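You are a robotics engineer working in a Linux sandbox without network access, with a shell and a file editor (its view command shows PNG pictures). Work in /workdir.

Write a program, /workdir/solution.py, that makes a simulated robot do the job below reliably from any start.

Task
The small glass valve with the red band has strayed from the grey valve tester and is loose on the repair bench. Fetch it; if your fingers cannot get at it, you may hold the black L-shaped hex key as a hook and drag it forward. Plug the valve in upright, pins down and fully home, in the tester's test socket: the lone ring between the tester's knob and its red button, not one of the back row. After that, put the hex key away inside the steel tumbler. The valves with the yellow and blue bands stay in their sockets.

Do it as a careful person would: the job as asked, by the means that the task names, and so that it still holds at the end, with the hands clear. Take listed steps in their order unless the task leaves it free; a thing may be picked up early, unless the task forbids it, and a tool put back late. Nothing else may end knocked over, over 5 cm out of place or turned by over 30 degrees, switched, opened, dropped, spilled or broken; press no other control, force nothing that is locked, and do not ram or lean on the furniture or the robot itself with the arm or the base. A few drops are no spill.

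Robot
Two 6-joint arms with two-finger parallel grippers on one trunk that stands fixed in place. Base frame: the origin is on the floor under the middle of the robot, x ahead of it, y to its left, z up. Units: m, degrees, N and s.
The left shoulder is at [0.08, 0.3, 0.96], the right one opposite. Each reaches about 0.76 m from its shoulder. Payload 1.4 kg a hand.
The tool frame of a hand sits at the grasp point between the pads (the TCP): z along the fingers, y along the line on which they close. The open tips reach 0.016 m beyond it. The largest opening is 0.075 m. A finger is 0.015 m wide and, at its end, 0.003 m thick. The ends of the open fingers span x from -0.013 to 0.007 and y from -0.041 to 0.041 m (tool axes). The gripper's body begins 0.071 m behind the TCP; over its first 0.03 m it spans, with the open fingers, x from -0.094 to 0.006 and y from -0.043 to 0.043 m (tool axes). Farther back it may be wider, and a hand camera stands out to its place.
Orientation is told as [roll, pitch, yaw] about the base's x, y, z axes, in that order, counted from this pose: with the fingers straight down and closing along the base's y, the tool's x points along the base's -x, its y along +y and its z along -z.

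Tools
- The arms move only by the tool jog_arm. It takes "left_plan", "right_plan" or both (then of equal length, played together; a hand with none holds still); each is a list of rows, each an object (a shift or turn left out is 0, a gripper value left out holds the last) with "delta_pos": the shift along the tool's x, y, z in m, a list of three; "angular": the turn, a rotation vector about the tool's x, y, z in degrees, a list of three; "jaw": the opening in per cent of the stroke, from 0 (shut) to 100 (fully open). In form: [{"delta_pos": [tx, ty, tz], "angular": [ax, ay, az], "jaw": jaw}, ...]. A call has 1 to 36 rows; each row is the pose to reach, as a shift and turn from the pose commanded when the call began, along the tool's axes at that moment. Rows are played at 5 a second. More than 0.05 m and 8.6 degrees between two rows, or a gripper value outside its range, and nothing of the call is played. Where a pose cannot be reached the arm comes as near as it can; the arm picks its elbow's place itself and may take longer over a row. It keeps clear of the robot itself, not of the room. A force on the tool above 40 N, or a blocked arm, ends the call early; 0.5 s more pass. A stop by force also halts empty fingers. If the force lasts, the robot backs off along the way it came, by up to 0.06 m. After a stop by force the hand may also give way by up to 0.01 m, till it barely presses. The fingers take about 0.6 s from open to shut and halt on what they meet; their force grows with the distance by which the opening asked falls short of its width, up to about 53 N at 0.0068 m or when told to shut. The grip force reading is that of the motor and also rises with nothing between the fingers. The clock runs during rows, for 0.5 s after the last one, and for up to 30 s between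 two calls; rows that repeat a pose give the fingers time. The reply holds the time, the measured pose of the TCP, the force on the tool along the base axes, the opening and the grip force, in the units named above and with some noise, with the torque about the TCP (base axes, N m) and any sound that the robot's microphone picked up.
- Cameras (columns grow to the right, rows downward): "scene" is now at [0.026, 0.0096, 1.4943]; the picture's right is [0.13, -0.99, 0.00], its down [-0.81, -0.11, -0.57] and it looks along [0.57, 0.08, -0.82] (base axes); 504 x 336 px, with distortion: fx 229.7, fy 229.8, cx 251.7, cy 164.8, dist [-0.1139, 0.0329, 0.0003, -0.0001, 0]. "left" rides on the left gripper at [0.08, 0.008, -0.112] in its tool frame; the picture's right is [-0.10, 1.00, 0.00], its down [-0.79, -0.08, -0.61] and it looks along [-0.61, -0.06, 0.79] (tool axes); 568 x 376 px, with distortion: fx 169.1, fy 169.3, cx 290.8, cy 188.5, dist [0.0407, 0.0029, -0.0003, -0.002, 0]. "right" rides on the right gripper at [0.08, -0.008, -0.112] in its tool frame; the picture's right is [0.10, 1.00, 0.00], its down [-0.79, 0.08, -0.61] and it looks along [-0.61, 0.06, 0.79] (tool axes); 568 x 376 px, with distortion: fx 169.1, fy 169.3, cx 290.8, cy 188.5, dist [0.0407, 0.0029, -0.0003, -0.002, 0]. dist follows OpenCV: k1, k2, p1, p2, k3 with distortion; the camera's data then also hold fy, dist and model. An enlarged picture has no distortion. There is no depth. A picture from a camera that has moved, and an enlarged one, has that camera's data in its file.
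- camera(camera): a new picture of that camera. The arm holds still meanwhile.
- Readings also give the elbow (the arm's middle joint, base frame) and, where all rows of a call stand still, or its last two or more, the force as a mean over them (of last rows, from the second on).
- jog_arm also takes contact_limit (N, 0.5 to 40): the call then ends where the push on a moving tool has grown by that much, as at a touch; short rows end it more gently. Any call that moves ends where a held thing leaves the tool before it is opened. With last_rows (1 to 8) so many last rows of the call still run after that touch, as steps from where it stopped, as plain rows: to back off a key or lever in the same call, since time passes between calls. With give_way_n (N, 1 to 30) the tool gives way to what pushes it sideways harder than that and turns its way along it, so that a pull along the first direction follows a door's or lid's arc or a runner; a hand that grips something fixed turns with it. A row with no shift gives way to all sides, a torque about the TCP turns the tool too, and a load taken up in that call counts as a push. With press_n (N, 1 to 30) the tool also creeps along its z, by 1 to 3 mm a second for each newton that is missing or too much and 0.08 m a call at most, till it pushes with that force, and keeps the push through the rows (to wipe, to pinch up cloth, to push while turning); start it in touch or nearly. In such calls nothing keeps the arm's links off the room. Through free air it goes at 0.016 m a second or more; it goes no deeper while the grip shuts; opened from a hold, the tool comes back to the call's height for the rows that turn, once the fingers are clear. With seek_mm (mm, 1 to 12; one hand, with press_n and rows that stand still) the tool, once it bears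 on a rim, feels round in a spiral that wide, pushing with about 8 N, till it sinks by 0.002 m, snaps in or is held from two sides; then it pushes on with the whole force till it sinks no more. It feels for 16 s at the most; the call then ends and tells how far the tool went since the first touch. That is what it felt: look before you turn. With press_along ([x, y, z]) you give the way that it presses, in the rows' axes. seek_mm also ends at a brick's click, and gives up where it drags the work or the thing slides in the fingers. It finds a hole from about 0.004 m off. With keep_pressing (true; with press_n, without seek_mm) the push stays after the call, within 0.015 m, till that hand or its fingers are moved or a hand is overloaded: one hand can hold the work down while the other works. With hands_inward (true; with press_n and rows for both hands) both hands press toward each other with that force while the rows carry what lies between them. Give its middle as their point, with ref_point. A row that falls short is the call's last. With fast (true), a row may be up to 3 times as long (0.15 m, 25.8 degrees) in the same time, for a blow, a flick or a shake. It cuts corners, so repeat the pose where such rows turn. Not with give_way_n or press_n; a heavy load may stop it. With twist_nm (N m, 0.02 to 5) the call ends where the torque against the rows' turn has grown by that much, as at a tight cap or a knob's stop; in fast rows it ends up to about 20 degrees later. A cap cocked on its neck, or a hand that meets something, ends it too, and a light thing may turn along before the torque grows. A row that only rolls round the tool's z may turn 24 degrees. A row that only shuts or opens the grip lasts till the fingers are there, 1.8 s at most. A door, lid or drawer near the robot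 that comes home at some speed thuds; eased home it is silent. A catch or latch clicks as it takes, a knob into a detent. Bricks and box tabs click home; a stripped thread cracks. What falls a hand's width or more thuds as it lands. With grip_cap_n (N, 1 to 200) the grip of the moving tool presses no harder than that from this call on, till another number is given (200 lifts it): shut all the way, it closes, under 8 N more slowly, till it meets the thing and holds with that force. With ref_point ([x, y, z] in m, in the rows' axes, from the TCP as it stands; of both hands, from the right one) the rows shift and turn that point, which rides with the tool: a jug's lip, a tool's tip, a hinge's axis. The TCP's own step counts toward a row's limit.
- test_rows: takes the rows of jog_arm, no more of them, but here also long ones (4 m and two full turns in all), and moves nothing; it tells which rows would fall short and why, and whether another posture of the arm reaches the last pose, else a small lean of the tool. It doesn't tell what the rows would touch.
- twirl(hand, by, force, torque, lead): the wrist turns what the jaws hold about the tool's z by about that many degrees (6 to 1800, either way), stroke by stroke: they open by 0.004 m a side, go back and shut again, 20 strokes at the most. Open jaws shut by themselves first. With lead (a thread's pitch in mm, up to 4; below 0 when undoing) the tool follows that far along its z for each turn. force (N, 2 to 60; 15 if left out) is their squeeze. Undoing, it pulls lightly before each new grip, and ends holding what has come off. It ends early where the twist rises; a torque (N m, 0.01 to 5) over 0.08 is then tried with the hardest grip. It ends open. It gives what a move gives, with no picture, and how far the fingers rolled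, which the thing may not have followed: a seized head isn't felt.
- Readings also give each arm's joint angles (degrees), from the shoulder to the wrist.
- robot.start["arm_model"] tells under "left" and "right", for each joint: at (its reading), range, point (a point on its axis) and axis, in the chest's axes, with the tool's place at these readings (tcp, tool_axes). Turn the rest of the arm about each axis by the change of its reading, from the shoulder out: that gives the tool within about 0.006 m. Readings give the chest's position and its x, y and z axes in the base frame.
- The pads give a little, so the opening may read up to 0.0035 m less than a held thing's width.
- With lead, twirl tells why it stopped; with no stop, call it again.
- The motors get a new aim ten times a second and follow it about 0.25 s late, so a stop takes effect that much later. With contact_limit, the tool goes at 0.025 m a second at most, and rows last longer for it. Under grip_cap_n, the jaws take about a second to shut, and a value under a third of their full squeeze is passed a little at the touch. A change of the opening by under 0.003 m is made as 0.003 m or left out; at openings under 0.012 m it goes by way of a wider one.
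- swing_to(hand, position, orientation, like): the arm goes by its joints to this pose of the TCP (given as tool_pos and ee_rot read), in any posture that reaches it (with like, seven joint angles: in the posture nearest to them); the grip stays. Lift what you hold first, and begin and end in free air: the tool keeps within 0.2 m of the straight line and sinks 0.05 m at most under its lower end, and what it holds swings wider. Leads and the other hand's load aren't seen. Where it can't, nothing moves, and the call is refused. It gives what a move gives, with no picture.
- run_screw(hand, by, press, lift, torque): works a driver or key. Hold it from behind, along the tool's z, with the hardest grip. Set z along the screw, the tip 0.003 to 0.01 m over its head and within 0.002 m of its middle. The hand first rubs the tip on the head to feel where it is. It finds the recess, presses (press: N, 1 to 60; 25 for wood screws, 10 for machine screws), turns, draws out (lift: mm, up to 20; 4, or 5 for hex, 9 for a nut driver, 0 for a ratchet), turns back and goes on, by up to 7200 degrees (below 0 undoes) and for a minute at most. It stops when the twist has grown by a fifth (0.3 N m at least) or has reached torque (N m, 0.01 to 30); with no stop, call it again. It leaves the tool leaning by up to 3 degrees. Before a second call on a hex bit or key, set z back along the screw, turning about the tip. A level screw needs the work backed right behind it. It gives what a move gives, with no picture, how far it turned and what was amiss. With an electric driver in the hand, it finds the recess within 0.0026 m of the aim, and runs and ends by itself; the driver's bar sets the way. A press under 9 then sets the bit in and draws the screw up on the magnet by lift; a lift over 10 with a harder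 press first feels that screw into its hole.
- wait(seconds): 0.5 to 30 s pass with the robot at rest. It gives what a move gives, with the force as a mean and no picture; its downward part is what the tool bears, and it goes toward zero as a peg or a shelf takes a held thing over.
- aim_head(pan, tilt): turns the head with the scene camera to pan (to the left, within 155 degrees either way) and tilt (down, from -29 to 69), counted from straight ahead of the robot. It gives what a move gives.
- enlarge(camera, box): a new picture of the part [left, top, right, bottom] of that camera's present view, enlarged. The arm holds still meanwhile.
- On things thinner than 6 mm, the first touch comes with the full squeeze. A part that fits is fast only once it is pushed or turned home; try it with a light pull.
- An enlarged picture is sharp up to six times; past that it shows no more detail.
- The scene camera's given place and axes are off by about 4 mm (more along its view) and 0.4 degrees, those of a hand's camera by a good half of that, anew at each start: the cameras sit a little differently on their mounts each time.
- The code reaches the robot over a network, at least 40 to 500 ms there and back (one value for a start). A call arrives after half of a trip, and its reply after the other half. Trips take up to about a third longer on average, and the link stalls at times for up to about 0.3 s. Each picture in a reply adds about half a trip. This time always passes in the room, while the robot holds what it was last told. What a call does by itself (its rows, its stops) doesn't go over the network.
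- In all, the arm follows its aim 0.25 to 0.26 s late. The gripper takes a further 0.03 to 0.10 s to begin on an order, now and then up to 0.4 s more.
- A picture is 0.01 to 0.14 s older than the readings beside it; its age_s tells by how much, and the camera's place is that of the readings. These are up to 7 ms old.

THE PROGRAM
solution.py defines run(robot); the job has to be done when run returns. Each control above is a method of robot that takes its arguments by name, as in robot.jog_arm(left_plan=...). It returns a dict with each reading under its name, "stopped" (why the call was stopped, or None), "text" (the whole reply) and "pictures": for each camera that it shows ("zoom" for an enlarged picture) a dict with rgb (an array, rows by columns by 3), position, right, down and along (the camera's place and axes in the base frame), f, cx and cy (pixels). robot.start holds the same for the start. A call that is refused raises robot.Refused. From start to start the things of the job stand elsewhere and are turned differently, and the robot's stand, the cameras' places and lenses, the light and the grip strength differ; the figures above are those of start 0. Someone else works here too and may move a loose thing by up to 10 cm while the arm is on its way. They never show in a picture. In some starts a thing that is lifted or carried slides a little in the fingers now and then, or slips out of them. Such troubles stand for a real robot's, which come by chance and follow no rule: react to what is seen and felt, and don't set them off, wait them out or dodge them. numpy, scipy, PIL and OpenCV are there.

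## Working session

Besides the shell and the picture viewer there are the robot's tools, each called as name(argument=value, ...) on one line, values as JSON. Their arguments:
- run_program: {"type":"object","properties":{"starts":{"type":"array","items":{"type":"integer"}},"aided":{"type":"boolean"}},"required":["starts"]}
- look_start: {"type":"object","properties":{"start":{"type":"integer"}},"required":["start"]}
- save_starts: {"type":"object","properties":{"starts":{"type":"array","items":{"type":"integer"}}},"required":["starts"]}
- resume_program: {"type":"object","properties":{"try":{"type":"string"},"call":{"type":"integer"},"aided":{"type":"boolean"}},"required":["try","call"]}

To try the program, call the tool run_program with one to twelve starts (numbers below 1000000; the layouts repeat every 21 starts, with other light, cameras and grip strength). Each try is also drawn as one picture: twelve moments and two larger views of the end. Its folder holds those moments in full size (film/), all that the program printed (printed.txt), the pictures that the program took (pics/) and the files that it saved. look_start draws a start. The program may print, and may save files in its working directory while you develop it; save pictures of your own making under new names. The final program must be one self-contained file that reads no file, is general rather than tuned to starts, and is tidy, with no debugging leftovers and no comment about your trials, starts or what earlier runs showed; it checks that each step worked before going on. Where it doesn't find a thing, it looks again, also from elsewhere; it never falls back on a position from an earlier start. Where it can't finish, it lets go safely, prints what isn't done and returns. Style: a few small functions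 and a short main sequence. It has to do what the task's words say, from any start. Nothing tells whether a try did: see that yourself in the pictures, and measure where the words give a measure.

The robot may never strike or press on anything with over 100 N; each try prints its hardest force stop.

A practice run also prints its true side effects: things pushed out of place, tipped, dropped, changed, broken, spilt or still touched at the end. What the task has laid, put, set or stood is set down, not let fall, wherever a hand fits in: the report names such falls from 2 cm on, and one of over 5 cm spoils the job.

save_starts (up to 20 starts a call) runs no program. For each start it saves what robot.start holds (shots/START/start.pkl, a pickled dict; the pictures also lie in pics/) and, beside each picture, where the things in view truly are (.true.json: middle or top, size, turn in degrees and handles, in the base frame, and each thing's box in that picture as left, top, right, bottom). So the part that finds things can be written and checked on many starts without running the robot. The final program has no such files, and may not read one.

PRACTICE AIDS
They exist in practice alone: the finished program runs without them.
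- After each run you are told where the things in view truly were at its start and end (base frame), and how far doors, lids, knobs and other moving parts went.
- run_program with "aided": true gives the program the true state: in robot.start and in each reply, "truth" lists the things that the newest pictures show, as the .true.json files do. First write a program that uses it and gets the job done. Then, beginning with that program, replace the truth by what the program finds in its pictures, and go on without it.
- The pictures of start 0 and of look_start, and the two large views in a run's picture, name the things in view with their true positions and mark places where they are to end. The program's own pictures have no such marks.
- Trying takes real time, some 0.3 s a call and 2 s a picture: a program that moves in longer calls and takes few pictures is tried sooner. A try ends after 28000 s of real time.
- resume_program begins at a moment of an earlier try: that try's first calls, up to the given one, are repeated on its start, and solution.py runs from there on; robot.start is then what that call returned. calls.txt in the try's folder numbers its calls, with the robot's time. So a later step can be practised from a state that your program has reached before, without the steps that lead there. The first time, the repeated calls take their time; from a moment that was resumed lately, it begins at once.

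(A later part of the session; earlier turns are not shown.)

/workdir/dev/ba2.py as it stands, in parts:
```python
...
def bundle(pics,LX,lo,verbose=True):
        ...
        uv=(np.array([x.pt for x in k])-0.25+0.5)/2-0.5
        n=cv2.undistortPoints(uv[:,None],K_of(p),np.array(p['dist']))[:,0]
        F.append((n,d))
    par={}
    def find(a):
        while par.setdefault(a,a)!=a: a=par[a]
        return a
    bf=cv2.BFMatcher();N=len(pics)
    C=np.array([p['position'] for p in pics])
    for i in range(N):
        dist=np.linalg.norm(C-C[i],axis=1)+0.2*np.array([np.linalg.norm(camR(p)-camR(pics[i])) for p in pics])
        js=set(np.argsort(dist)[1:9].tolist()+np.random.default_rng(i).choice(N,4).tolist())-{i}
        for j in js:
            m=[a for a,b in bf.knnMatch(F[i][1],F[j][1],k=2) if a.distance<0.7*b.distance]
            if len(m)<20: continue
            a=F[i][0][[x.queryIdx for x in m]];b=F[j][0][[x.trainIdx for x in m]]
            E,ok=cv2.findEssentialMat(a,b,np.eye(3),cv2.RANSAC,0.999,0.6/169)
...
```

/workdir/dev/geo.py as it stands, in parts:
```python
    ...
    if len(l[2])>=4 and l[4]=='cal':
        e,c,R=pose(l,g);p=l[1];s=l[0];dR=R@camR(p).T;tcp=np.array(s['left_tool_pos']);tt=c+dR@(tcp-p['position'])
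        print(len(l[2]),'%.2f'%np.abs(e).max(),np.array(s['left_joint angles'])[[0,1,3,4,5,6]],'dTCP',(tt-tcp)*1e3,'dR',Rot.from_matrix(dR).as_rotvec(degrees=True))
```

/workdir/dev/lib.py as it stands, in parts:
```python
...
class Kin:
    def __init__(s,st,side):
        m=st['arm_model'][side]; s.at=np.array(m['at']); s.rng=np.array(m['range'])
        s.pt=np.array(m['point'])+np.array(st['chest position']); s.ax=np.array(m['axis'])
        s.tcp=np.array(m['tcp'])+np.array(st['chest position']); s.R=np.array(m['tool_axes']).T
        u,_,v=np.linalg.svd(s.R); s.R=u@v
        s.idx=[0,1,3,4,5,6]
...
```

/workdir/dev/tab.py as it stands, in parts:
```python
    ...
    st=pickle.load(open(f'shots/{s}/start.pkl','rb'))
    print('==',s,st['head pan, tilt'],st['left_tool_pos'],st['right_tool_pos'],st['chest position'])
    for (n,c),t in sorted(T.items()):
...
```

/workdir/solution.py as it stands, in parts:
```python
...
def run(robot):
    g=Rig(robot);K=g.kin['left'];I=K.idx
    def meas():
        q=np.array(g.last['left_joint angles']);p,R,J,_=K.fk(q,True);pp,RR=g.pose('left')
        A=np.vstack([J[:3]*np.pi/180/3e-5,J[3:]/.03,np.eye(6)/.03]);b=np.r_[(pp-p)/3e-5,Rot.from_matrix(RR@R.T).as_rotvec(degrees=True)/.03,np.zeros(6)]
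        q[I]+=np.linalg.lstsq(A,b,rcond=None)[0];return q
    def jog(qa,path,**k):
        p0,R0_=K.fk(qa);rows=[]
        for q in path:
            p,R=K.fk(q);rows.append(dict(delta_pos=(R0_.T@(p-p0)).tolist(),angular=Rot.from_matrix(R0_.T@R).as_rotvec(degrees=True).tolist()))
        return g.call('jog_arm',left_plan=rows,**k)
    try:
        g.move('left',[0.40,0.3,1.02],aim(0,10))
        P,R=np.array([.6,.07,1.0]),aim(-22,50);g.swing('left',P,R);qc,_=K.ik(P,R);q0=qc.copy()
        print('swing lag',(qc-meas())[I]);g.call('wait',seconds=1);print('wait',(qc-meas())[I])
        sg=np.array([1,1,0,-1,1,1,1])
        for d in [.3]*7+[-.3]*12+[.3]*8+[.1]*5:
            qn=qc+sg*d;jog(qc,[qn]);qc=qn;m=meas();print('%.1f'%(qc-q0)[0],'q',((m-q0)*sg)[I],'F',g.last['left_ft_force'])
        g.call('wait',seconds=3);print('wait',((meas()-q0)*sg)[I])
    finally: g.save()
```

View /workdir/dev/v.png

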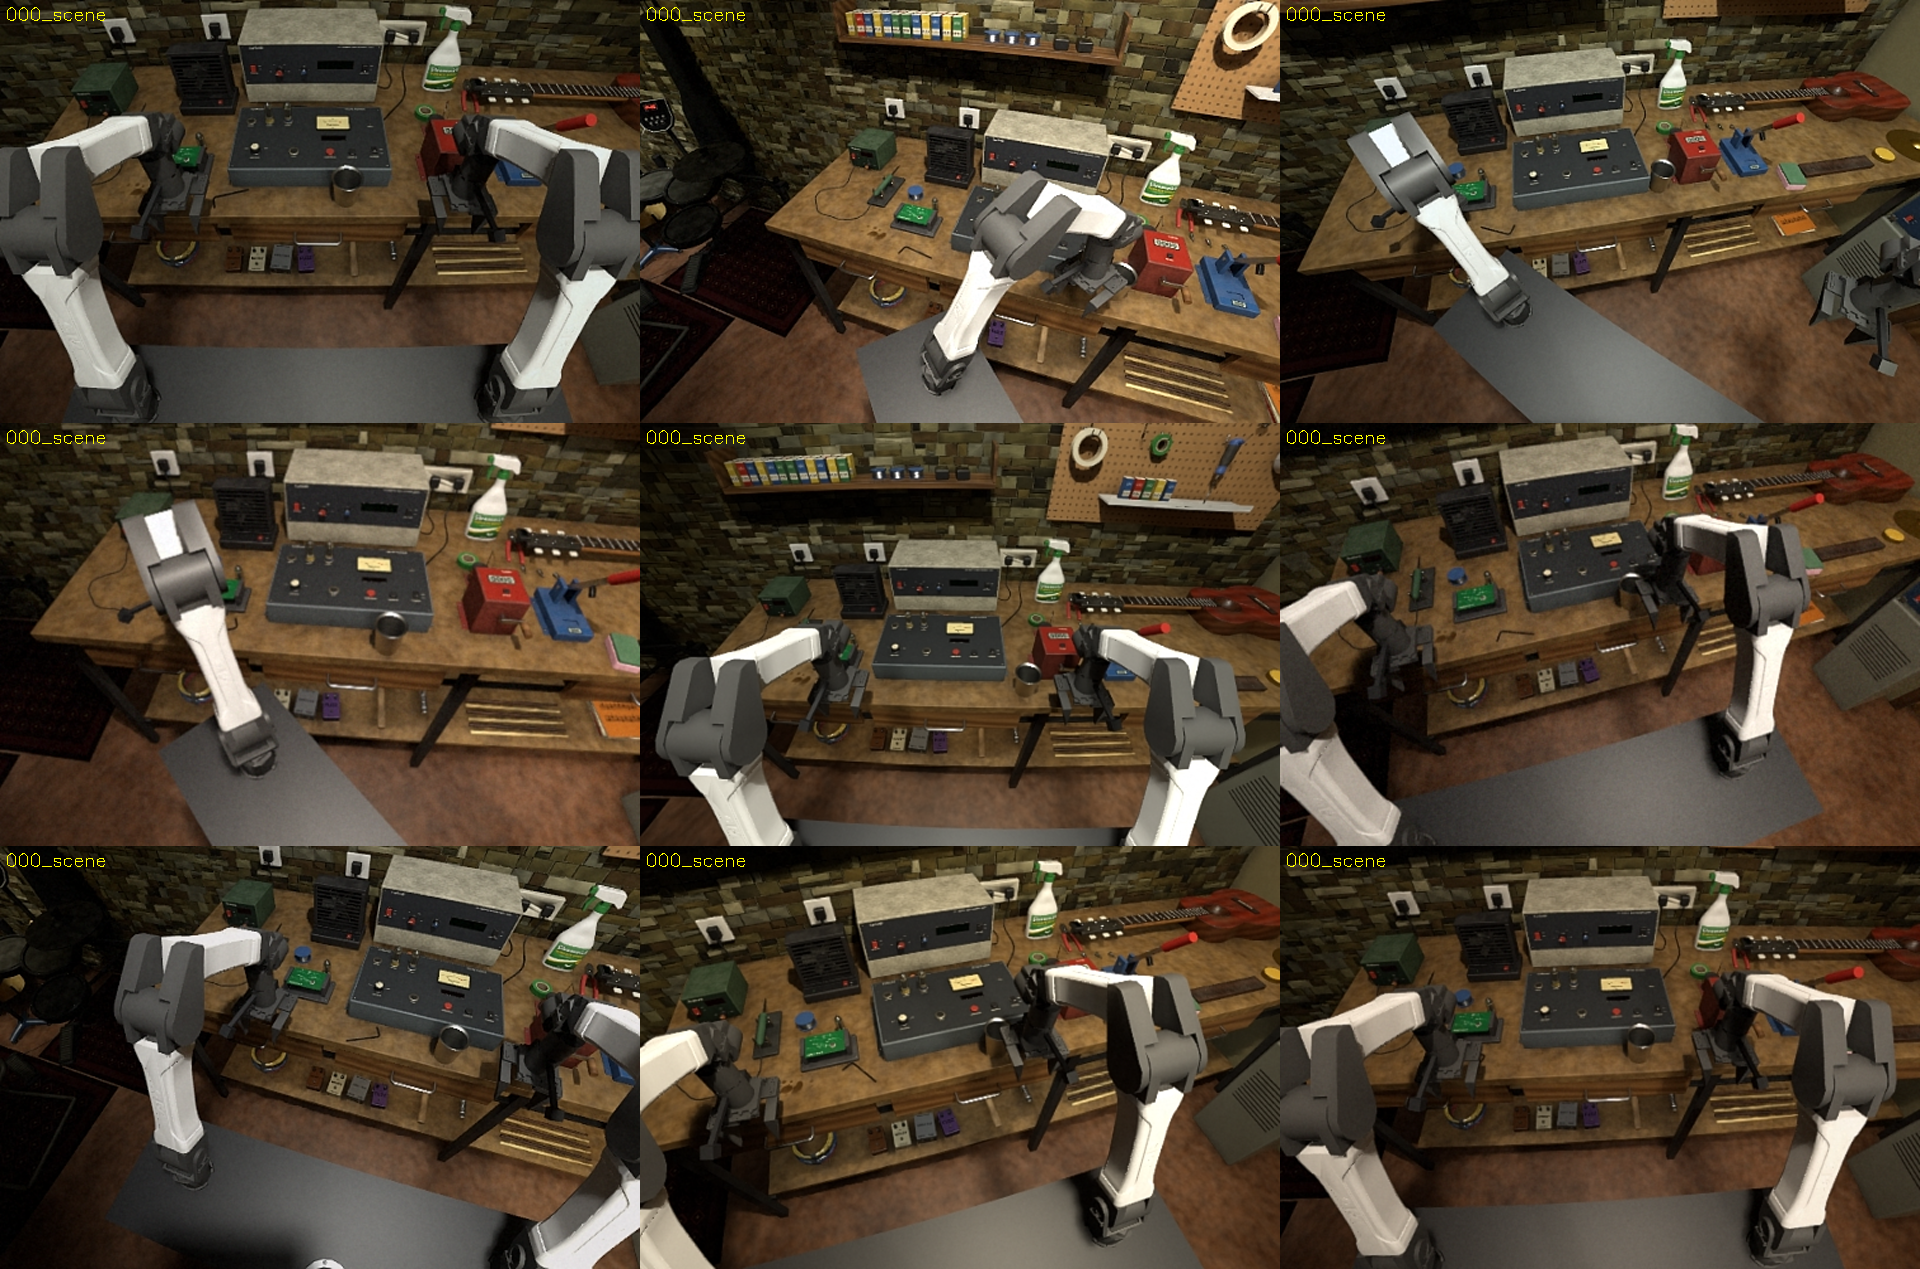

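```bash
mkdir -p /workdir/src && cd /workdir/src && cat > a_geom.py <<'E'
"""Plug the stray valve into the tester's test socket, then put the hex key in the tumbler.

Places are given in the tester's frame: the origin is on the panel in the middle of the test
socket, x points to the tester's back, y to its left and z up. Units: m, degrees, N.
"""
from dataclasses import dataclass

import cv2
import numpy as np
from scipy.optimize import least_squares
from scipy.spatial.transform import Rotation

X, Y, Z = np.eye(3)
BENCH = -0.070                      # the bench top lies this far under the tester's panel


class Trouble(Exception):
    """A step did not work."""


# ---------------------------------------------------------------- geometry

def pose(turn=(0, 0, 0), shift=(0, 0, 0)):
    """4x4 transforms from rotation vectors and shifts; both may be stacked."""
    turn, shift = np.broadcast_arrays(np.radians(turn), np.asarray(shift, float))
    out = np.zeros(turn.shape[:-1] + (4, 4))
    matrices = Rotation.from_rotvec(turn.reshape(-1, 3).copy()).as_matrix()
    out[..., :3, :3] = matrices.reshape(turn.shape + (3,))
    out[..., :3, 3], out[..., 3, 3] = shift, 1
    return out


def frame(axes, origin):
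    """The transform with these three axes and this origin."""
    return pose(Rotation.from_matrix(np.transpose(axes)).as_rotvec(degrees=True), origin)


def inverse(transform):
    return np.linalg.inv(transform)


def place(transform, points):
    """Points (n x 3) carried by a transform, or by each of a stack of them."""
    return points @ np.swapaxes(transform[..., :3, :3], -1, -2) + transform[..., None, :3, 3]


def gap(start, end):
    """Shift and rotation vector, along the outer axes, from one pose to another."""
    turn = end[..., :3, :3] @ np.swapaxes(start[..., :3, :3], -1, -2)
    vectors = Rotation.from_matrix(turn.reshape(-1, 3, 3)).as_rotvec(degrees=True)
    return np.concatenate([end[..., :3, 3] - start[..., :3, 3],
                           vectors.reshape(turn.shape[:-1])], -1)


def size(vectors):
    return np.linalg.norm(vectors, axis=-1)


def about(axis, angles):
    return pose(np.multiply.outer(angles, axis))


FINGERS_DOWN = about(Y, 180)


def pointing(position, heading, lean, roll=0):
    """Tool pose whose fingers lean from straight down toward a heading."""
    return (pose(shift=position) @ about(Z, heading) @ about(-Y, lean) @ FINGERS_DOWN
            @ about(Z, roll))


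def bearing(vector):
    return np.degrees(np.arctan2(vector[..., 1], vector[..., 0]))


def circle(count):
    angles = np.arange(count) * 2 * np.pi / count
    return np.c_[np.cos(angles), np.sin(angles), np.zeros(count)]


def grid(*values):
    """Every combination of the values, one to a row."""
    return np.stack(np.meshgrid(*values, indexing="ij"), -1).reshape(-1, len(values))


E
cat > b_view.py <<'E'
# ---------------------------------------------------------------- pictures

def camera_pose(picture):
    return frame([picture["right"], picture["down"], picture["along"]], picture["position"])


@dataclass
class View:
    """A picture with the pose of its camera."""
    picture: dict
    pose: np.ndarray

    def __post_init__(self):
        p = self.picture
        self.rgb = p["rgb"].astype(np.float32)
        self.eye = self.pose[:3, 3]
        self.lens = np.array([[p["f"], 0, p["cx"]], [0, p.get("fy", p["f"]), p["cy"]], [0, 0, 1]])
        self.distortion = np.array(p.get("dist", np.zeros(5)), float)

    def project(self, points, camera=None):
        """Pixels of points; those behind the camera land far outside the picture."""
        camera = self.pose if camera is None else camera
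        local = (points - camera[:3, 3]) @ camera[:3, :3]
        flat = np.clip(local[..., :2] / np.maximum(local[..., 2:], 1e-6), -2.5, 2.5)
        k1, k2, p1, p2, _ = self.distortion
        r2, tangential = (flat ** 2).sum(-1, keepdims=True), np.array([p2, p1])
        flat = flat * (1 + k1 * r2 + k2 * r2 ** 2 + 2 * (flat @ tangential)[..., None])
        return (flat + r2 * tangential) * np.diag(self.lens)[:2] + self.lens[:2, 2]

    def on_level(self, pixels, height):
        """Where the rays through the pixels meet a level plane."""
        pixels = np.array(pixels, float).reshape(-1, 1, 2)
        flat = cv2.undistortPoints(pixels, self.lens, self.distortion)[:, 0]
        rays = np.c_[flat, np.ones(len(flat))] @ self.pose[:3, :3].T
        return self.eye + rays * ((height - self.eye[2]) / rays[:, 2:])

    def shows(self, pixels):
        return ((pixels > 3) & (pixels < np.array(self.rgb.shape[1::-1]) - 4)).all(-1)

    def brightness(self):
        return np.log(self.rgb[..., 0] + 15)

    def redness(self):
        return np.log((self.rgb[..., 0] + 8) / (self.rgb[..., 1] + 8))


def sample(image, pixels):
    """Values of an image at pixels (m x n x 2)."""
    return cv2.remap(image, pixels.astype(np.float32), None, cv2.INTER_CUBIC)


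def slopes(image):
    smooth = cv2.GaussianBlur(image, (0, 0), 0.8)
    return np.stack([cv2.Scharr(smooth, -1, 1, 0), cv2.Scharr(smooth, -1, 0, 1)], -1) / 32


def blobs(mask):
    """Middles and areas of the patches in a mask."""
    _, _, stats, middles = cv2.connectedComponentsWithStats(mask.astype(np.uint8))
    return middles[1:], stats[1:, cv2.CC_STAT_AREA]


def outline_in(view, points, tangents, camera=None):
    """Pixels, normals toward the bright side, and weights of an outline's points."""
    pixels = view.project(points, camera)
    along = view.project(points + 1e-4 * tangents, camera) - pixels
    length = size(along) + 1e-12
    return pixels, along[:, ::-1] * [1, -1] / length[:, None], length / length.sum()


def match_outline(slope, pixels, normals, weights, reach):
    """The shift that lays an outline on the picture's edges, and the share of it that fits."""
    shift = np.zeros(2)
    for span, step in ((reach, max(1, reach / 60)), (2, 0.25), (0.25, 0.0625)):
        steps = np.arange(-span, span + 1e-6, step)
        shifts = shift + grid(steps, steps)
        found = sample(slope, pixels + shifts[:, None])
        strength, across = size(found), (found * normals).sum(-1)
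        best = np.argmax((across * np.abs(across) / (strength + 0.02) ** 1.5) @ weights)
        shift = shifts[best]
    return shift, ((across[best] > 0.8 * strength[best]) & (strength[best] > 0.03)) @ weights


# ---------------------------------------------------------------- the tester

def disc(radius):
    return radius * circle(24), circle(24)


def oblong(half_x, half_y):
    normals = np.repeat([X, Y, -X, -Y], 8, axis=0)
    along = np.cross(Z, normals) * np.tile(np.linspace(-0.85, 0.85, 8), 4)[:, None]
    return (normals + along) * [half_x, half_y, 0], normals


# A mark is its middle and its outlines: (shape, height of its near edge, of its far edge,
# +1 if bright inside or -1 if dark).
RING = [(disc(0.0127), 0.0005, 0.002, 1), (disc(0.0088), 0.0025, 0.001, -1)]
MARKS = {"meter": ([0.105, -0.0995, 0], [(oblong(0.0245, 0.0425), 0.002, -0.0005, 1)]),
         "button": ([-0.005, -0.09, 0], [(disc(0.0098), 0.001, 0.007, 1)]),
         "knob": ([0, 0.095, 0], [(disc(0.0095), 0.019, 0.019, 1)]),
         "socket": ([0, 0, 0], RING),
         "spare": ([0.115, 0.12, 0], RING)}


def mark_outline(name, eye):
    middle, outlines = MARKS[name]
    points, tangents = [], []
    for (edge, normals), near, far, sign in outlines:
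        facing = ((eye - middle - edge) * normals).sum(1) > 0
        points.append(middle + edge + np.outer(np.where(facing, near, far), Z))
        tangents.append(sign * np.cross(Z, normals))
    return np.vstack(points), np.vstack(tangents)


def register(view, camera, mean, spread):
    """Correct an estimate (mean, covariance) so that the tester's marks fall where the picture
    shows them; camera(values) is the camera's pose. Also returns the names of the marks seen."""
    slope, root = slopes(view.brightness()), np.linalg.cholesky(spread)
    step, doubt, seen = np.zeros(len(mean)), np.eye(len(mean)), {}
    noise = 0.3 + view.lens[0, 0] / 900

    def pixels_of(points, step):
        return view.project(points, camera(mean + root @ step))

    def misfit(step):
        points, pixels = map(np.array, zip(*seen.values()))
        return np.r_[(pixels_of(points, step) - pixels).ravel() / noise, step]

    for name in 2 * list(MARKS):
        at = camera(mean + root @ step)
        points, tangents = mark_outline(name, at[:3, 3])
        middle = points.mean(0)
        pixel = view.project(middle, at)
        if not view.shows(pixel):
            continue
        rates = np.array([pixels_of(middle, step + 1e-3 * e) - pixel for e in np.eye(len(mean))])
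        reach = 3 + 3e3 * np.sqrt(np.linalg.eigvalsh(rates.T @ doubt @ rates)[1])
        shift, share = match_outline(slope, *outline_in(view, points, tangents, at), min(reach, 80))
        if share > 0.7:
            seen[name] = middle, pixel + shift
            fit = least_squares(misfit, step)
            step, doubt = fit.x, np.linalg.inv(fit.jac.T @ fit.jac)
    if not seen or np.abs(misfit(step)).max() > 4:
        return mean, spread, []
    return mean + root @ step, root @ doubt @ root.T, list(seen)


def guess_tester(view):
    """Rough pose of the tester: a red button with a bright meter and knob on a dark panel."""
    spots, areas = blobs(view.redness() > 0.8)
    spots = spots[(areas > 2) & (areas < 120)]
    if not len(spots):
        return None
    meter = grid([0.09, 0.105, 0.12], [-0.13, -0.1, -0.07], [0])
    panel = np.r_[grid([-0.04, 0.04], [-0.21, -0.14, -0.04, 0.04, 0.13], [0]),
                  grid([0.08, 0.13], [-0.19, -0.17, -0.03], [0])]
    probes = np.r_[meter, [[0, 0.095, 0.019]], panel]
    buttons = np.vstack([view.on_level(spots, z) for z in np.arange(0.75, 1.05, 0.02)])
    poses = (pose(shift=buttons)[:, None] @ about(Z, np.arange(-120, 120, 2))
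             @ pose(shift=[0.005, 0.09, -0.006])).reshape(-1, 4, 4)
    light = np.vstack([sample(view.brightness(), view.project(place(part, probes)))
                       for part in np.array_split(poses, len(spots))])
    scores = light[:, :9].mean(1) + 0.5 * light[:, 9] - 1.5 * np.maximum(light[:, 10:], 3.5).mean(1)
    scores -= light[:, 10:].std(1)
    return poses[np.argmax(scores)]


def locate_tester(view, rough):
    """The tester's pose from its marks, or None if they are not there."""
    def camera(values):
        return pose(values[0] * Z, values[1:]) @ inverse(rough) @ view.pose

    values, _, seen = register(view, camera, np.zeros(4), np.diag([2, 0.01, 0.01, 0.015]) ** 2)
    return view.pose @ inverse(camera(values)) if len(seen) >= 4 else None


E
cat > /workdir/dev/t_tester.py <<'E'
import sys,pickle,json,glob,time,os
for f in('a_geom','b_view'): exec(open(f'/workdir/src/{f}.py').read())
np.set_printoptions(precision=4,suppress=True,linewidth=200)
for s in sorted(int(x) for x in os.listdir('/workdir/shots')):
    st=pickle.load(open(f'/workdir/shots/{s}/start.pkl','rb'));p=st['pictures']['scene']
    v=View(p,camera_pose(p));t=time.time();g=guess_tester(v);t1=time.time();T=locate_tester(v,g)
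    tr=[x for x in json.load(open(f'/workdir/shots/{s}/pics/000_scene.true.json'))['things'] if 'socket' in x['name']]
    print(s,tr and tr[0]['centre'],g[:3,3],bearing(g[:3,0]).round(1),T is not None and (T[:3,3],bearing(T[:3,0]).round(1).item()),'%.2f %.2f'%(t1-t,time.time()-t1))
E
python3 /workdir/dev/t_tester.py
```

```text
0 [0.626, 0.06, 0.892] [0.6213 0.0657 0.904 ] 2.0 False 0.12 0.03
1 [0.626, 0.06, 0.892] [0.6098 0.063  0.904 ] 0.0 (array([0.6181, 0.0597, 0.9005]), 0.4) 0.09 0.04
3 [0.626, 0.01, 0.892] [0.599  0.0093 0.904 ] 0.0 False 0.14 0.03
4 [] [-0.2115  0.6512  0.924 ] -84.0 False 0.38 0.03
5 [0.626, 0.06, 0.892] [0.6056 0.0626 0.904 ] 0.0 False 0.09 0.03
6 [0.436, 0.52, 0.892] [0.4164 0.5105 0.904 ] 46.0 (array([0.4243, 0.5141, 0.8999]), 46.1) 0.20 0.03
7 [0.626, 0.06, 0.892] [0.6139 0.0688 0.904 ] 0.0 (array([0.6235, 0.066 , 0.8956]), 0.8) 0.16 0.03
8 [0.626, 0.11, 0.892] [ 0.6289 -0.2267  0.864 ] 2.0 False 0.04 0.03
9 [0.626, 0.06, 0.892] [0.6116 0.0742 0.904 ] 0.0 (array([0.6207, 0.0716, 0.8977]), 0.5) 0.13 0.03
10 [0.626, 0.01, 0.892] [0.6126 0.0102 0.904 ] 0.0 (array([0.6218, 0.0076, 0.8974]), -0.1) 0.05 0.03
11 [0.626, -0.14, 0.892] [ 0.6188 -0.1352  0.904 ] 2.0 False 0.07 0.03
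12 [0.626, 0.06, 0.892] [0.6119 0.0596 0.904 ] 0.0 (array([0.625 , 0.0571, 0.8942]), 0.5) 0.06 0.04
13 [0.626, -0.04, 0.892] [ 0.621  -0.0507  0.884 ] 2.0 (array([ 0.6195, -0.0503,  0.8902]), 0.9) 0.09 0.03
14 [0.626, 0.06, 0.892] [0.6127 0.0637 0.904 ] 0.0 (array([0.6234, 0.0604, 0.8953]), 0.5) 0.31 0.04
15 [0.626, 0.01, 0.892] [0.6148 0.0139 0.904 ] 0.0 False 0.15 0.03
16 [0.626, -0.04, 0.892] [ 0.613  -0.0318  0.904 ] 0.0 (array([ 0.6199, -0.0355,  0.8995]), 0.7) 0.09 0.03
17 [0.626, 0.01, 0.892] [0.6057 0.0091 0.904 ] 0.0 (array([0.6158, 0.0054, 0.8962]), 0.4) 0.08 0.04
18 [0.626, 0.06, 0.892] [0.6122 0.0593 0.904 ] 0.0 False 0.17 0.03
19 [0.626, -0.14, 0.892] [ 0.6158 -0.1377  0.904 ] 2.0 False 0.05 0.03
20 [0.626, 0.06, 0.892] [0.6017 0.071  0.904 ] 0.0 (array([0.6144, 0.0668, 0.8954]), 0.3) 0.09 0.04
21 [0.626, 0.06, 0.892] [0.6132 0.0609 0.904 ] 0.0 False 0.09 0.03
44 [0.436, 0.45, 0.892] [0.5391 0.5873 1.044 ] -102.0 False 0.13 0.03
```

```bash
cd /workdir; cat > dev/t2.py <<'E'
import sys,pickle,json,glob,time,os
for f in('a_geom','b_view'): exec(open(f'/workdir/src/{f}.py').read())
np.set_printoptions(precision=2,suppress=True,linewidth=200)
for s in sorted(int(x) for x in os.listdir('/workdir/shots')):
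    st=pickle.load(open(f'/workdir/shots/{s}/start.pkl','rb'));p=st['pictures']['scene']
    v=View(p,camera_pose(p))
    tr=[x for x in json.load(open(f'/workdir/shots/{s}/pics/000_scene.true.json'))['things'] if 'emission' in x['name']]
    if not tr: continue
    u=v.project(np.array(tr[0]['centre'])).round().astype(int);w=(slice(u[1]-6,u[1]+7),slice(u[0]-6,u[0]+7))
    r=v.redness()[w];i=np.unravel_index(r.argmax(),r.shape)
    b=v.project(np.array([.47,.0,.82])).astype(int)
    print(s,'max',r.max().round(2),(r>.8).sum(),(r>.6).sum(),v.rgb[w][i],'panel',np.median(v.rgb[w],(0,1)),'bench',v.rgb[b[1],b[0]],v.redness()[b[1],b[0]].round(2))
E
python3 dev/t2.py
```

```text
0 max 0.89 3 17 [168.  64.  47.] panel [55. 53. 48.] bench [90. 66. 34.] 0.28
1 max 0.94 10 24 [145.  52.  39.] panel [45. 42. 40.] bench [65. 47. 21.] 0.28
3 max 0.91 5 21 [191.  72.  52.] panel [62. 59. 53.] bench [161. 127.  78.] 0.22
4 max 0.1 0 0 [78. 70. 64.] panel [81. 76. 69.] bench [91. 60. 32.] 0.38
5 max 0.89 6 25 [198.  77.  64.] panel [68. 64. 63.] bench [141. 115.  79.] 0.19
6 max 0.92 9 30 [180.  67.  52.] panel [66. 56. 53.] bench [148. 113.  75.] 0.25
7 max 0.95 8 28 [183.  66.  48.] panel [59. 54. 47.] bench [94. 62. 27.] 0.38
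8 max 0.84 2 16 [159.  64.  51.] panel [50. 50. 47.] bench [83. 59. 26.] 0.31
9 max 0.97 12 28 [192.  68.  46.] panel [62. 57. 47.] bench [97. 67. 26.] 0.34
10 max 0.98 8 32 [163.  56.  42.] panel [56. 50. 47.] bench [76. 55. 25.] 0.29
12 max 1.19 19 41 [58. 12.  2.] panel [48. 39. 34.] bench [64. 42. 15.] 0.36
13 max 0.91 4 24 [164.  61.  50.] panel [51. 51. 50.] bench [148. 120.  84.] 0.2
14 max 0.94 10 36 [204.  75.  56.] panel [75. 64. 58.] bench [97. 69. 31.] 0.31
15 max 0.92 7 29 [196.  73.  54.] panel [70. 59. 54.] bench [96. 67. 34.] 0.33
16 max 0.99 10 29 [181.  62.  43.] panel [58. 53. 50.] bench [98. 72. 35.] 0.28
17 max 0.97 10 28 [156.  54.  39.] panel [50. 45. 40.] bench [126.  94.  59.] 0.27
18 max 0.89 3 17 [198.  77.  64.] panel [67. 64. 62.] bench [110.  78.  41.] 0.32
19 max 1.05 10 26 [75. 21.  8.] panel [56. 51. 45.] bench [83. 58. 27.] 0.32
20 max 1.01 12 37 [185.  62.  43.] panel [58. 54. 47.] bench [158. 122.  78.] 0.24
21 max 0.9 6 24 [172.  65.  50.] panel [59. 52. 49.] bench [90. 63. 31.] 0.32
```

```bash
cd /workdir/src && python3 - <<'E'
s=open('b_view.py').read()
s=s.replace('''        return np.log((self.rgb[..., 0] + 8) / (self.rgb[..., 1] + 8))
''','''        """About 0.7 on red things, about 0 on grey and on brown ones."""
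        return np.log(self.rgb + 8) @ np.float32([1, -1.5, 0.5])
''').replace("view.redness() > 0.8","view.redness() > 0.4")
open('b_view.py','w').write(s)
E
python3 /workdir/dev/t_tester.py | cut -c1-120
cat > c_arm.py <<'E'
# ---------------------------------------------------------------- the arms

class Chain:
    """An arm's kinematics as its readings tell them, in the base frame."""
    JOINTS = [0, 1, 3, 4, 5, 6]

    def __init__(self, start, side):
        model, chest = start["arm_model"][side], np.array(start["chest position"])
        self.home, limits, points, axes = (np.array(model[key], float)[self.JOINTS]
                                           for key in ("at", "range", "point", "axis"))
        self.low, self.high = limits[:, 0] + 4, limits[:, 1] - 4
        self.low[2] = 30                                        # keeps the elbow bent
        self.shoulder, self.tool = points[0] + chest, frame(model["tool_axes"], model["tcp"] + chest)
        self.twists = np.zeros((6, 4, 4))
        for twist, point, axis in zip(self.twists, points + chest, axes / size(axes)[:, None]):
            twist[:3, :3], twist[:3, 3] = np.cross(np.eye(3), axis), np.cross(point, axis)
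        self.leftward = np.sign(axes[0, 2])

    def forward(self, joints):
        angles = np.radians(joints - self.home)[..., None, None]
        turns = (np.eye(4) + np.sin(angles) * self.twists
                 + (1 - np.cos(angles)) * (self.twists @ self.twists))
        tool = self.tool
        for joint in reversed(range(6)):
            tool = turns[..., joint, :, :] @ tool
        return tool

    def solve(self, goals, seed=None):
        """Joint angles for one or many tool poses, and whether they reach them."""
        joints = np.zeros(goals.shape[:-2] + (6,)) + ([0, 40, 80, 30, 90, 0] if seed is None else seed)
        if seed is None:
            joints[..., 0] = self.leftward * bearing(goals[..., :3, 3] - self.shoulder)
        weights = np.repeat([1000, 3], 3)
        for _ in range(30):
            at = self.forward(joints)
            error = gap(at, goals) * weights
            if np.abs(error).max() < 0.01:
                break
            nudged = self.forward(joints[..., None, :] + 0.1 * np.eye(6))
            rates = gap(at[..., None, :, :], nudged) * weights / 0.1
            normal = rates @ np.swapaxes(rates, -1, -2) + 0.02 * np.eye(6)
            step = np.linalg.solve(normal, rates @ error[..., None])[..., 0]
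            step *= 25 / np.maximum(np.abs(step).max(-1, keepdims=True), 25)
            joints = np.clip(joints + step, self.low, self.high)
        return joints, size(error) < 0.5


class Arm:
    """One arm, with an estimate of how its true pose differs from its readings."""
    # Joint offsets, turn and shift of the shoulder, turn and shift of the camera on its mount.
    DOUBT = np.r_[[4] * 6, [1.5] * 3, [0.02] * 3, [0.25] * 3, [0.0025] * 3]
    DRIFT = np.r_[[0.05] * 6, [0.02] * 3, [0.0003] * 3, [0] * 6]

    def __init__(self, robot, side):
        self.robot, self.side, self.chain = robot, side, Chain(robot.start, side)
        self.errors, self.spread = np.zeros(18), np.diag(self.DOUBT ** 2)
        self.base = np.eye(4)
        self.joints = self.chain.home
        self.read(robot.start)
        self.commanded = self.joints

    def read(self, reply):
        def reading(name):
            return np.array(reply[f"{self.side}_{name}"])

        turn = Rotation.from_euler("xyz", reading("ee_rot"), degrees=True).as_rotvec(degrees=True)
        told = pose(turn, reading("tool_pos")) @ FINGERS_DOWN
        self.joints = self.chain.solve(told, reading("joint angles")[Chain.JOINTS])[0]
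        self.opening, self.force = reading("gripper_width"), reading("ft_force")
        self.stopped = reply["stopped"]

    def mounting(self, errors):
        shoulder = self.chain.shoulder
        return self.base @ pose(errors[6:9], shoulder + errors[9:12]) @ pose(shift=-shoulder)

    def tool(self, joints=None, errors=None):
        """True pose of the tool in the tester's frame."""
        joints = self.joints if joints is None else joints
        errors = self.errors if errors is None else errors
        return self.mounting(errors) @ self.chain.forward(joints + errors[:6])

    def solve(self, goals, seed=None):
        """Readings at which the tool truly has these poses, and whether they can be reached."""
        joints, reached = self.chain.solve(inverse(self.mounting(self.errors)) @ goals, seed)
        joints = joints - self.errors[:6]
        return joints, reached & ((joints > self.chain.low - 3) & (joints < self.chain.high + 3)).all(-1)

    def camera(self, picture, errors):
        on_hand = inverse(self.chain.forward(self.joints)) @ camera_pose(picture)
        return self.tool(errors=errors) @ on_hand @ pose(errors[12:15], errors[15:])

    def view(self, picture):
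        return View(picture, self.camera(picture, self.errors))

    def look(self):
        return self.view(self.robot.camera(camera=self.side)["pictures"][self.side])

    def correct(self, view):
        """Refine the estimate with the tester's marks in a new view; returns the marks seen."""
        self.errors, self.spread, seen = register(
            view, lambda errors: self.camera(view.picture, errors),
            self.errors, self.spread + np.diag(self.DRIFT ** 2))
        return seen

    def play(self, path, jaw=None, **options):
        """Command these joint angles one after the other."""
        steps = gap(np.eye(4), inverse(self.chain.forward(self.commanded)) @ self.chain.forward(np.array(path)))
        rows = [{"delta_pos": step[:3].tolist(), "angular": step[3:].tolist()} for step in steps]
        if jaw is not None:
            rows[0]["jaw"] = jaw
        self.read(self.robot.jog_arm(**{self.side + "_plan": rows}, **options))
        self.commanded = self.joints if self.stopped else path[-1]

    def swing(self, joints):
        goal = self.chain.forward(joints)
        angles = Rotation.from_matrix((goal @ FINGERS_DOWN)[:3, :3]).as_euler("xyz", degrees=True)
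        self.read(self.robot.swing_to(hand=self.side, position=goal[:3, 3].tolist(),
                                      orientation=angles.tolist(), like=np.insert(joints, 2, 0).tolist()))
        self.commanded = joints


def enlarged(robot, camera, view, point, times):
    """A new, enlarged picture of that camera round a point."""
    whole = np.array(view.rgb.shape[1::-1])
    half = whole / times / 2
    middle = np.clip(view.project(np.asarray(point, float)), half, whole - half)
    box = np.r_[middle - half, middle + half].tolist()
    return robot.enlarge(camera=camera, box=box)["pictures"]["zoom"]


E
cat > /workdir/dev/hook.py <<'E'

# ---- dev only
import pickle, time
np.set_printoptions(precision=2,suppress=True,linewidth=220)
class Spy:
    def __init__(s,r): s.r=r;s.log=[];s.start=r.start;s.Refused=r.Refused;s.notes=[];s.truth=r.start.get('truth')
    def __getattr__(s,n):
        def f(**k):
            r=getattr(s.r,n)(**k);s.log.append((n,k,r));s.last=r
            if r.get('truth'): s.truth=r['truth']
            return r
        return f
    def keep(s,tag,**k): s.notes.append((tag,len(s.log),k))
    def save(s): pickle.dump((s.start,s.log,s.notes),open('log.pkl','wb'))
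def run(robot):
    spy=Spy(robot)
    try: experiment(spy)
    finally: spy.save()
E
cat > /workdir/dev/build.sh <<'E'
#!/bin/bash
# build.sh [experiment.py]: concatenates src/ (plus dev hook and experiment) into solution.py
cd /workdir
if [ -n "$1" ]; then cat src/[a-z]_*.py dev/hook.py "$1" > solution.py; else cat src/[a-z]_*.py > solution.py; fi
python3 -m py_compile solution.py
E
chmod +x /workdir/dev/build.sh
cat > /workdir/dev/e1.py <<'E'
def setup(robot):
    arms=[Arm(robot,s) for s in('left','right')]
    pan=robot.start['head pan, tilt'][0]
    for a,sg in zip(arms,(1,-1)):
        up=pose(shift=[0,0,.16])@a.chain.forward(a.joints)
        a.play(np.linspace(a.joints,a.chain.solve(up,a.joints)[0],7)[1:])
        head=sg*max(sg*pan+60,30)
        a.swing(np.array([a.chain.leftward*head,-30,120,30,90,0.]))
    p=robot.camera(camera='scene')['pictures']['scene'];v=View(p,camera_pose(p));g=guess_tester(v)
    z=enlarged(robot,'scene',v,place(g,np.array([[.05,0,0]]))[0],4);T=locate_tester(View(z,camera_pose(z)),g)
    print('tester',g[:3,3]*1e3,T[:3,3]*1e3,bearing(T[:3,0]))
    for a in arms: a.base=inverse(T)
    return arms
def calibrate(robot,a):
    sh=place(a.base,a.chain.shoulder[None])[0]
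    for P,dh,lean,roll in (([-.1,.05,.16],0,25,0),([-.06,.0,.14],25,50,35),([-.12,.12,.12],-25,30,-35),([-.1,.1,.16],-30,5,40),([-.03,.05,.13],0,55,0),([-.08,0,.12],20,45,-40)):
        P=np.array(P)*[1,1 if a.side=='left' else -1,1];q,ok=a.solve(pointing(P,bearing(P-sh)+dh,lean,roll))
        if not ok: print('unreach');continue
        a.swing(q);a.play([q]);t=time.time();seen=a.correct(a.look())
        print(seen,a.errors[:9],a.errors[9:12]*1e3,a.errors[12:15],a.errors[15:]*1e3,'%.2f'%(time.time()-t))
def experiment(robot):
    L,R=setup(robot);calibrate(robot,L);a=L
    sh=place(a.base,a.chain.shoulder[None])[0];P=np.array([0,0,.1]);q0,ok=a.solve(pointing(P,bearing(P-sh),50))
    a.swing(q0);rng=np.random.default_rng(0);B=np.array([.3,1,1,.7,.45,.4])
    for name,amps in (('fast',np.linspace(2.5,0,16)*(-1)**np.arange(16)),('slow',np.repeat(np.linspace(2,0,9)*(-1)**np.arange(9),2)),('slow3',np.repeat(np.linspace(1.6,.2,12)*(-1)**np.arange(12),3))):
        print(name)
        for i in range(6):
            q=q0+rng.uniform(-2,2,6);a.play([q,q]);e0=a.joints-q
            a.play(list(q+np.outer(amps[:35],B*[1,1,1,1,1,1]))+[q])
            print(e0,a.joints-q,gap(a.tool(q),a.tool())[:3]*1e3,a.force)
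E
/workdir/dev/build.sh dev/e1.py
```

```text
0 [0.626, 0.06, 0.892] [0.62   0.0669 0.904 ] 2.0 False 0.32 0.04
1 [0.626, 0.06, 0.892] [0.611  0.0615 0.904 ] 0.0 (array([0.6181, 0.0597, 0.9005]), 0.4) 0.18 0.04
3 [0.626, 0.01, 0.892] [0.6003 0.0086 0.904 ] 0.0 (array([0.6116, 0.0054, 0.895 ]), 0.8) 0.18 0.04
4 [] [-0.2553  0.8314  1.024 ] 0.0 False 0.37 0.04
5 [0.626, 0.06, 0.892] [0.6047 0.0624 0.904 ] 0.0 False 0.14 0.03
6 [0.436, 0.52, 0.892] [0.417  0.5102 0.904 ] 46.0 (array([0.4243, 0.5142, 0.8998]), 46.1) 0.27 0.04
7 [0.626, 0.06, 0.892] [0.6132 0.0686 0.904 ] 0.0 (array([0.6233, 0.0661, 0.8959]), 0.8) 0.34 0.04
8 [0.626, 0.11, 0.892] [0.6114 0.1156 0.904 ] 0.0 False 0.17 0.03
9 [0.626, 0.06, 0.892] [0.612  0.0734 0.904 ] 0.0 (array([0.621 , 0.0717, 0.8974]), 0.4) 0.15 0.04
10 [0.626, 0.01, 0.892] [0.6118 0.01   0.904 ] 0.0 (array([0.6217, 0.0076, 0.8976]), -0.1) 0.10 0.04
11 [0.626, -0.14, 0.892] [ 0.6194 -0.1344  0.904 ] 2.0 False 0.49 0.03
12 [0.626, 0.06, 0.892] [0.6121 0.06   0.904 ] 0.0 (array([0.6251, 0.057 , 0.8942]), 0.5) 0.33 0.04
13 [0.626, -0.04, 0.892] [ 0.6037 -0.045   0.904 ] 0.0 (array([ 0.6117, -0.0491,  0.8977]), 0.7) 0.62 0.04
14 [0.626, 0.06, 0.892] [0.6324 0.0611 0.884 ] 0.0 (array([0.6291, 0.0606, 0.89  ]), 0.5) 0.26 0.04
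15 [0.626, 0.01, 0.892] [0.6133 0.0137 0.904 ] 0.0 (array([0.6227, 0.0106, 0.8978]), 0.4) 0.25 0.04
16 [0.626, -0.04, 0.892] [ 0.6131 -0.0331  0.904 ] 0.0 (array([ 0.6221, -0.0358,  0.8972]), 0.6) 0.32 0.03
17 [0.626, 0.01, 0.892] [0.6067 0.0085 0.904 ] 0.0 (array([0.6161, 0.0054, 0.8958]), 0.5) 0.20 0.03
18 [0.626, 0.06, 0.892] [0.6111 0.06   0.904 ] 0.0 False 0.40 0.03
19 [0.626, -0.14, 0.892] [ 0.6186 -0.1372  0.904 ] 0.0 False 0.16 0.03
20 [0.626, 0.06, 0.892] [0.603  0.0685 0.904 ] 0.0 (array([0.6149, 0.0669, 0.895 ]), 0.3) 0.17 0.04
21 [0.626, 0.06, 0.892] [0.612  0.0605 0.904 ] 0.0 False 0.29 0.03
44 [0.436, 0.45, 0.892] [0.4256 0.4392 0.904 ] 46.0 (array([0.433 , 0.4426, 0.9012]), 45.9) 0.26 0.03
```

run_program(starts=[1])

```text
start 1: the program crashed; ended at 19 s after 21 calls; force stops 0; side effects: none; picture: runs/008_start1/film.png
truly, at the start (base frame, m): banded valve middle [0.7, 0.32, 0.853], turned 0.0 degrees; valve tester test socket middle [0.626, 0.06, 0.892], turned -90.0 degrees; hex key middle [0.53, 0.216, 0.822], turned 105.0 degrees; steel tumbler middle [0.527, -0.068, 0.864], turned -15.0 degrees; heater voltage knob middle [0.626, 0.155, 0.899], turned to 0.0 degrees (shut 0.0, open 120.0); valve tester power switch middle [0.626, -0.14, 0.896], turned to -7.0 degrees (shut -7.0, open 7.0); shorts test button middle [0.621, -0.085, 0.894], slid to -0.0 (shut 0.0, open 0.003); crimping lever middle [0.599, -0.55, 1.007], turned to -50.0 degrees (shut -50.0, open 3.0); emission test button middle [0.621, -0.03, 0.894], slid to -0.0 (shut 0.0, open 0.003); small parts drawer middle [0.636, 0.5, 0.716], slid to 0.0 (shut 0.0, open 0.3); banded valve middle [0.741, 0.13, 0.918], turned -90.0 degrees; waxing sponge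 middle [0.536, -0.67, 0.836]; banded valve middle [0.741, 0.08, 0.918], turned -90.0 degrees; soldering iron middle [0.781, 0.53, 0.863], turned -90.0 degrees; string drawer middle [0.636, 0.0, 0.716], slid to 0.0 (shut 0.0, open 0.3); soldering iron stand middle [0.756, 0.53, 0.846], turned -90.0 degrees
truly, at the end (base frame, m): banded valve middle [0.7, 0.32, 0.853], turned 0.0 degrees; valve tester test socket middle [0.626, 0.06, 0.892], turned -90.0 degrees; hex key middle [0.53, 0.216, 0.822], turned 105.0 degrees; steel tumbler middle [0.527, -0.068, 0.864], turned -15.0 degrees; banded valve middle [0.741, 0.08, 0.918], turned -90.0 degrees; emission test button middle [0.621, -0.03, 0.894], slid to -0.0 (shut 0.0, open 0.003); heater voltage knob middle [0.626, 0.155, 0.899], turned to 0.0 degrees (shut 0.0, open 120.0); banded valve middle [0.741, 0.13, 0.918], turned -90.0 degrees; emission meter needle middle [0.724, -0.027, 0.894], turned to -0.0 degrees (shut 0.0, open 80.0); shorts test button middle [0.621, -0.085, 0.894], slid to -0.0 (shut 0.0, open 0.003); valve tester power switch middle [0.626, -0.14, 0.896], turned to -7.0 degrees (shut -7.0, open 7.0); current limit knob middle [0.897, 0.04, 0.948], turned to 135.0 degrees (shut 0.0, open 270.0); supply voltage knob middle [0.897, 0.11, 0.944], turned to 0.0 degrees (shut 0.0, open 210.0); cross screwdriver middle [0.856, 0.0, 0.835], turned -88.0 degrees; supply power switch middle [0.9, 0.185, 0.952], turned to -7.0 degrees (shut -7.0, open 7.0); string drawer middle [0.636, 0.0, 0.716], slid to 0.0 (shut 0.0, open 0.3)
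truly, parts that move: heater voltage knob turns from 0 (shut) to 120 (open) degrees: 0 at the start, 0 to 0 on the way, 0 at the end; valve tester power switch turns from -7 (shut) to 7 (open) degrees: -7 at the start, -7 to -7 on the way, -7 at the end; shorts test button slides from 0 (shut) to 3 (open) mm: -0 at the start, -0 to -0 on the way, -0 at the end; crimping lever turns from -50 (shut) to 3 (open) degrees: -50 at the start, -50 to -50 on the way, -50 at the end; emission test button slides from 0 (shut) to 3 (open) mm: -0 at the start, -0 to -0 on the way, -0 at the end; small parts drawer slides from 0 (shut) to 300 (open) mm: 0 at the start, 0 to 0 on the way, 0 at the end; string drawer slides from 0 (shut) to 300 (open) mm: 0 at the start, 0 to 0 on the way, 0 at the end; pickup winder crank turns from 0 (shut) to 360 (open) degrees: 0 at the start, 0 to 0 on the way, 0 at the end
tester [614.45  60.86 904.  ] [619.67  59.03 897.04] -0.29904086537920493
unreach
['meter', 'button', 'knob', 'socket', 'spare'] [ 0.02  0.52  0.66  2.38  0.95 -0.59  0.14  0.   -0.  ] [ 3.96 -7.18 11.29] [ 0.01 -0.    0.  ] [0.03 0.2  0.07] 1.15
['button', 'knob', 'socket'] [ 0.98  1.89 -0.8   2.23  1.68  0.43  0.62  0.43 -0.14] [ 2.88  5.58 18.28] [-0.03 -0.01 -0.01] [ 0.02  1.19 -0.08] 1.30
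unreach
['meter', 'button', 'knob', 'socket', 'spare'] [ 1.09  2.02  0.47  1.55  1.87  0.66  0.42  0.18 -0.16] [ 6.41  5.31 22.18] [-0.1   0.01  0.01] [-0.35  1.43 -1.64] 1.02
['meter', 'button', 'knob', 'socket'] [ 1.11  1.27  0.76  2.03  1.63  0.83  0.6   0.2  -0.15] [ 8.56  5.74 18.28] [-0.11  0.07  0.06] [-0.1   2.51 -0.65] 1.19
fast
Traceback (most recent call last):
  File "solution.py", line 410, in run
    try: experiment(spy)
         ~~~~~~~~~~^^^^^
  File "solution.py", line 440, in experiment
    a.play(list(q+np.outer(amps[:35],B*[1,1,1,1,1,1]))+[q])
    ~~~~~~^^^^^^^^^^^^^^^^^^^^^^^^^^^^^^^^^^^^^^^^^^^^^^^^^
  File "solution.py", line 374, in play
    self.read(self.robot.jog_arm(**{self.side + "_plan": rows}, **options))
              ~~~~~~~~~~~~~~~~~~^^^^^^^^^^^^^^^^^^^^^^^^^^^^^^^^^^^^^^^^^^
  File "solution.py", line 402, in f
    r=getattr(s.r,n)(**k);s.log.append((n,k,r));s.last=r
Refused: row 1 steps farther than a row can; nothing moved
```

```bash
cd /workdir/src && python3 - <<'E'
s=open('b_view.py').read()
s=s.replace('''        local = (points - camera[:3, 3]) @ camera[:3, :3]
''','''        local = place(inverse(camera), np.atleast_2d(points))
''')
a=s.index('def register');b=s.index('def guess_tester')
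s=s[:a]+'''def register(view, camera, mean, spread):
    """Correct an estimate (mean, covariance) so that the tester's marks fall where the picture
    shows them; camera(values) is the camera's pose. Also returns the names of the marks seen."""
    slope, values, doubt, seen, worst = slopes(view.brightness()), mean, spread, {}, 0

    def pixels_of(points):
        return lambda values: view.project(points, camera(values))

    for name in 2 * list(MARKS):
        at = camera(values)
        points, tangents = mark_outline(name, at[:3, 3])
        middle = points.mean(0)
        pixel, rates = linearised(pixels_of(middle), values)
        if not view.shows(pixel):
            continue
        reach = min(80, 3 + 3 * np.sqrt(np.linalg.eigvalsh(rates @ doubt @ rates.T)[1]))
        shift, share = match_outline(slope, *outline_in(view, points, tangents, at), reach)
        if share > 0.7:
            noise = 0.3 + 0.0002 * view.lens[0, 0] / size(middle - at[:3, 3])
            seen[name] = middle, pixel + shift, [noise] * 2
            middles, pixels, noises = map(np.array, zip(*seen.values()))
            values, doubt, worst = estimate(pixels_of(middles), pixels, noises, mean, spread)
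    return (values, doubt, list(seen)) if worst < 4 else (mean, spread, [])


'''+s[b:]
s=s.replace("pose(values[0] * Z, values[1:]) @ inverse(rough)","pose(values[..., :1] * Z, values[..., 1:]) @ inverse(rough)")
open('b_view.py','w').write(s)
s=open('a_geom.py').read()
s=s.replace("from scipy.optimize import least_squares\n","")
s+='''def linearised(function, values):
    """A function's flattened result, and its derivatives; it has to take stacked values."""
    results = function(values + 1e-5 * np.eye(len(values) + 1, len(values), -1))
    results = results.reshape(len(results), -1)
    return results[0], (results[1:] - results[0]).T / 1e-5


def estimate(model, measured, noise, mean, spread):
    """The likeliest values, given a prior (mean, covariance) and model(values) = measured.
    Returns them with their covariance and the worst misfit in standard deviations."""
    values, measured, noise = mean, np.ravel(measured), np.ravel(noise)
    for _ in range(4):
        expected, rates = linearised(model, values)
        gain = np.linalg.solve(rates @ spread @ rates.T + np.diag(noise ** 2), rates @ spread).T
        values = mean + gain @ (measured - expected + rates @ (values - mean))
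    off = values - mean
    worst = max(np.abs((measured - expected) / noise).max(), np.abs(off / np.sqrt(np.diag(spread))).max())
    return values, spread - gain @ rates @ spread, worst


'''
open('a_geom.py','w').write(s)
s=open('c_arm.py').read()
s=s.replace("pose(errors[6:9], shoulder + errors[9:12])","pose(errors[..., 6:9], shoulder + errors[..., 9:12])").replace("forward(joints + errors[:6])","forward(joints + errors[..., :6])").replace("pose(errors[12:15], errors[15:])","pose(errors[..., 12:15], errors[..., 15:])")
s=s.replace("view.project(np.asarray(point, float)), half","view.project(point)[0], half")
open('c_arm.py','w').write(s)
s=open('../dev/e1.py').read()
s=s.replace("np.linspace(2.5,0,16)","np.linspace(2,0,16)").replace("np.linspace(2,0,9)","np.linspace(1.8,0,9)").replace("B*[1,1,1,1,1,1]","B*[1,1,1,1,1,1]*SG").replace("def experiment(robot):","SG=np.array([1,1,1,1,1,1])\ndef experiment(robot):")
open('../dev/e1.py','w').write(s)
E
cd ..; python3 dev/t_tester.py | cut -c1-130 | head -5; dev/build.sh dev/e1.py
python3 - <<'E'
import pickle
for f in('a_geom','b_view','c_arm'): exec(open(f'/workdir/src/{f}.py').read())
np.set_printoptions(precision=3,suppress=True,linewidth=200)
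st=pickle.load(open('/workdir/shots/1/start.pkl','rb'));c=Chain(st,'left')
q,ok=c.solve(pointing([.626,.06,.94],-22,50));print(q,ok)
print((gap(c.forward(q),c.forward(q+np.eye(6)))*[1e3,1e3,1e3,1,1,1]))
E
```

```text
0 [0.626, 0.06, 0.892] [0.62   0.0669 0.904 ] 2.0 False 0.35 0.02
1 [0.626, 0.06, 0.892] [0.611  0.0615 0.904 ] 0.0 (array([0.6199, 0.0598, 0.8988]), 0.3) 0.20 0.02
3 [0.626, 0.01, 0.892] [0.6003 0.0086 0.904 ] 0.0 (array([0.6153, 0.0052, 0.8911]), 0.8) 0.19 0.02
4 [] [-0.2553  0.8314  1.024 ] 0.0 False 0.40 0.03
5 [0.626, 0.06, 0.892] [0.6047 0.0624 0.904 ] 0.0 False 0.16 0.02
[23.162 45.236 62.543 22.225 90.895  0.754] True
[[ -4.275  -9.843   0.      0.     -0.     -1.   ]
 [ -0.404   0.173 -10.379   0.393   0.919  -0.   ]
 [ -3.361   1.438  -7.079   0.393   0.919   0.   ]
 [ -3.042   1.301  -2.689   0.393   0.919  -0.   ]
 [  1.099   2.685   0.039   0.591  -0.253   0.766]
 [ -0.284  -0.714   0.004  -0.71    0.287   0.643]]
```

```bash
cd /workdir; sed -i 's/SG=np.array(\[1,1,1,1,1,1\])/SG=np.array([1,1,-1,-1,1,1])/' dev/e1.py; dev/build.sh dev/e1.py
```

```text
(no output)
```

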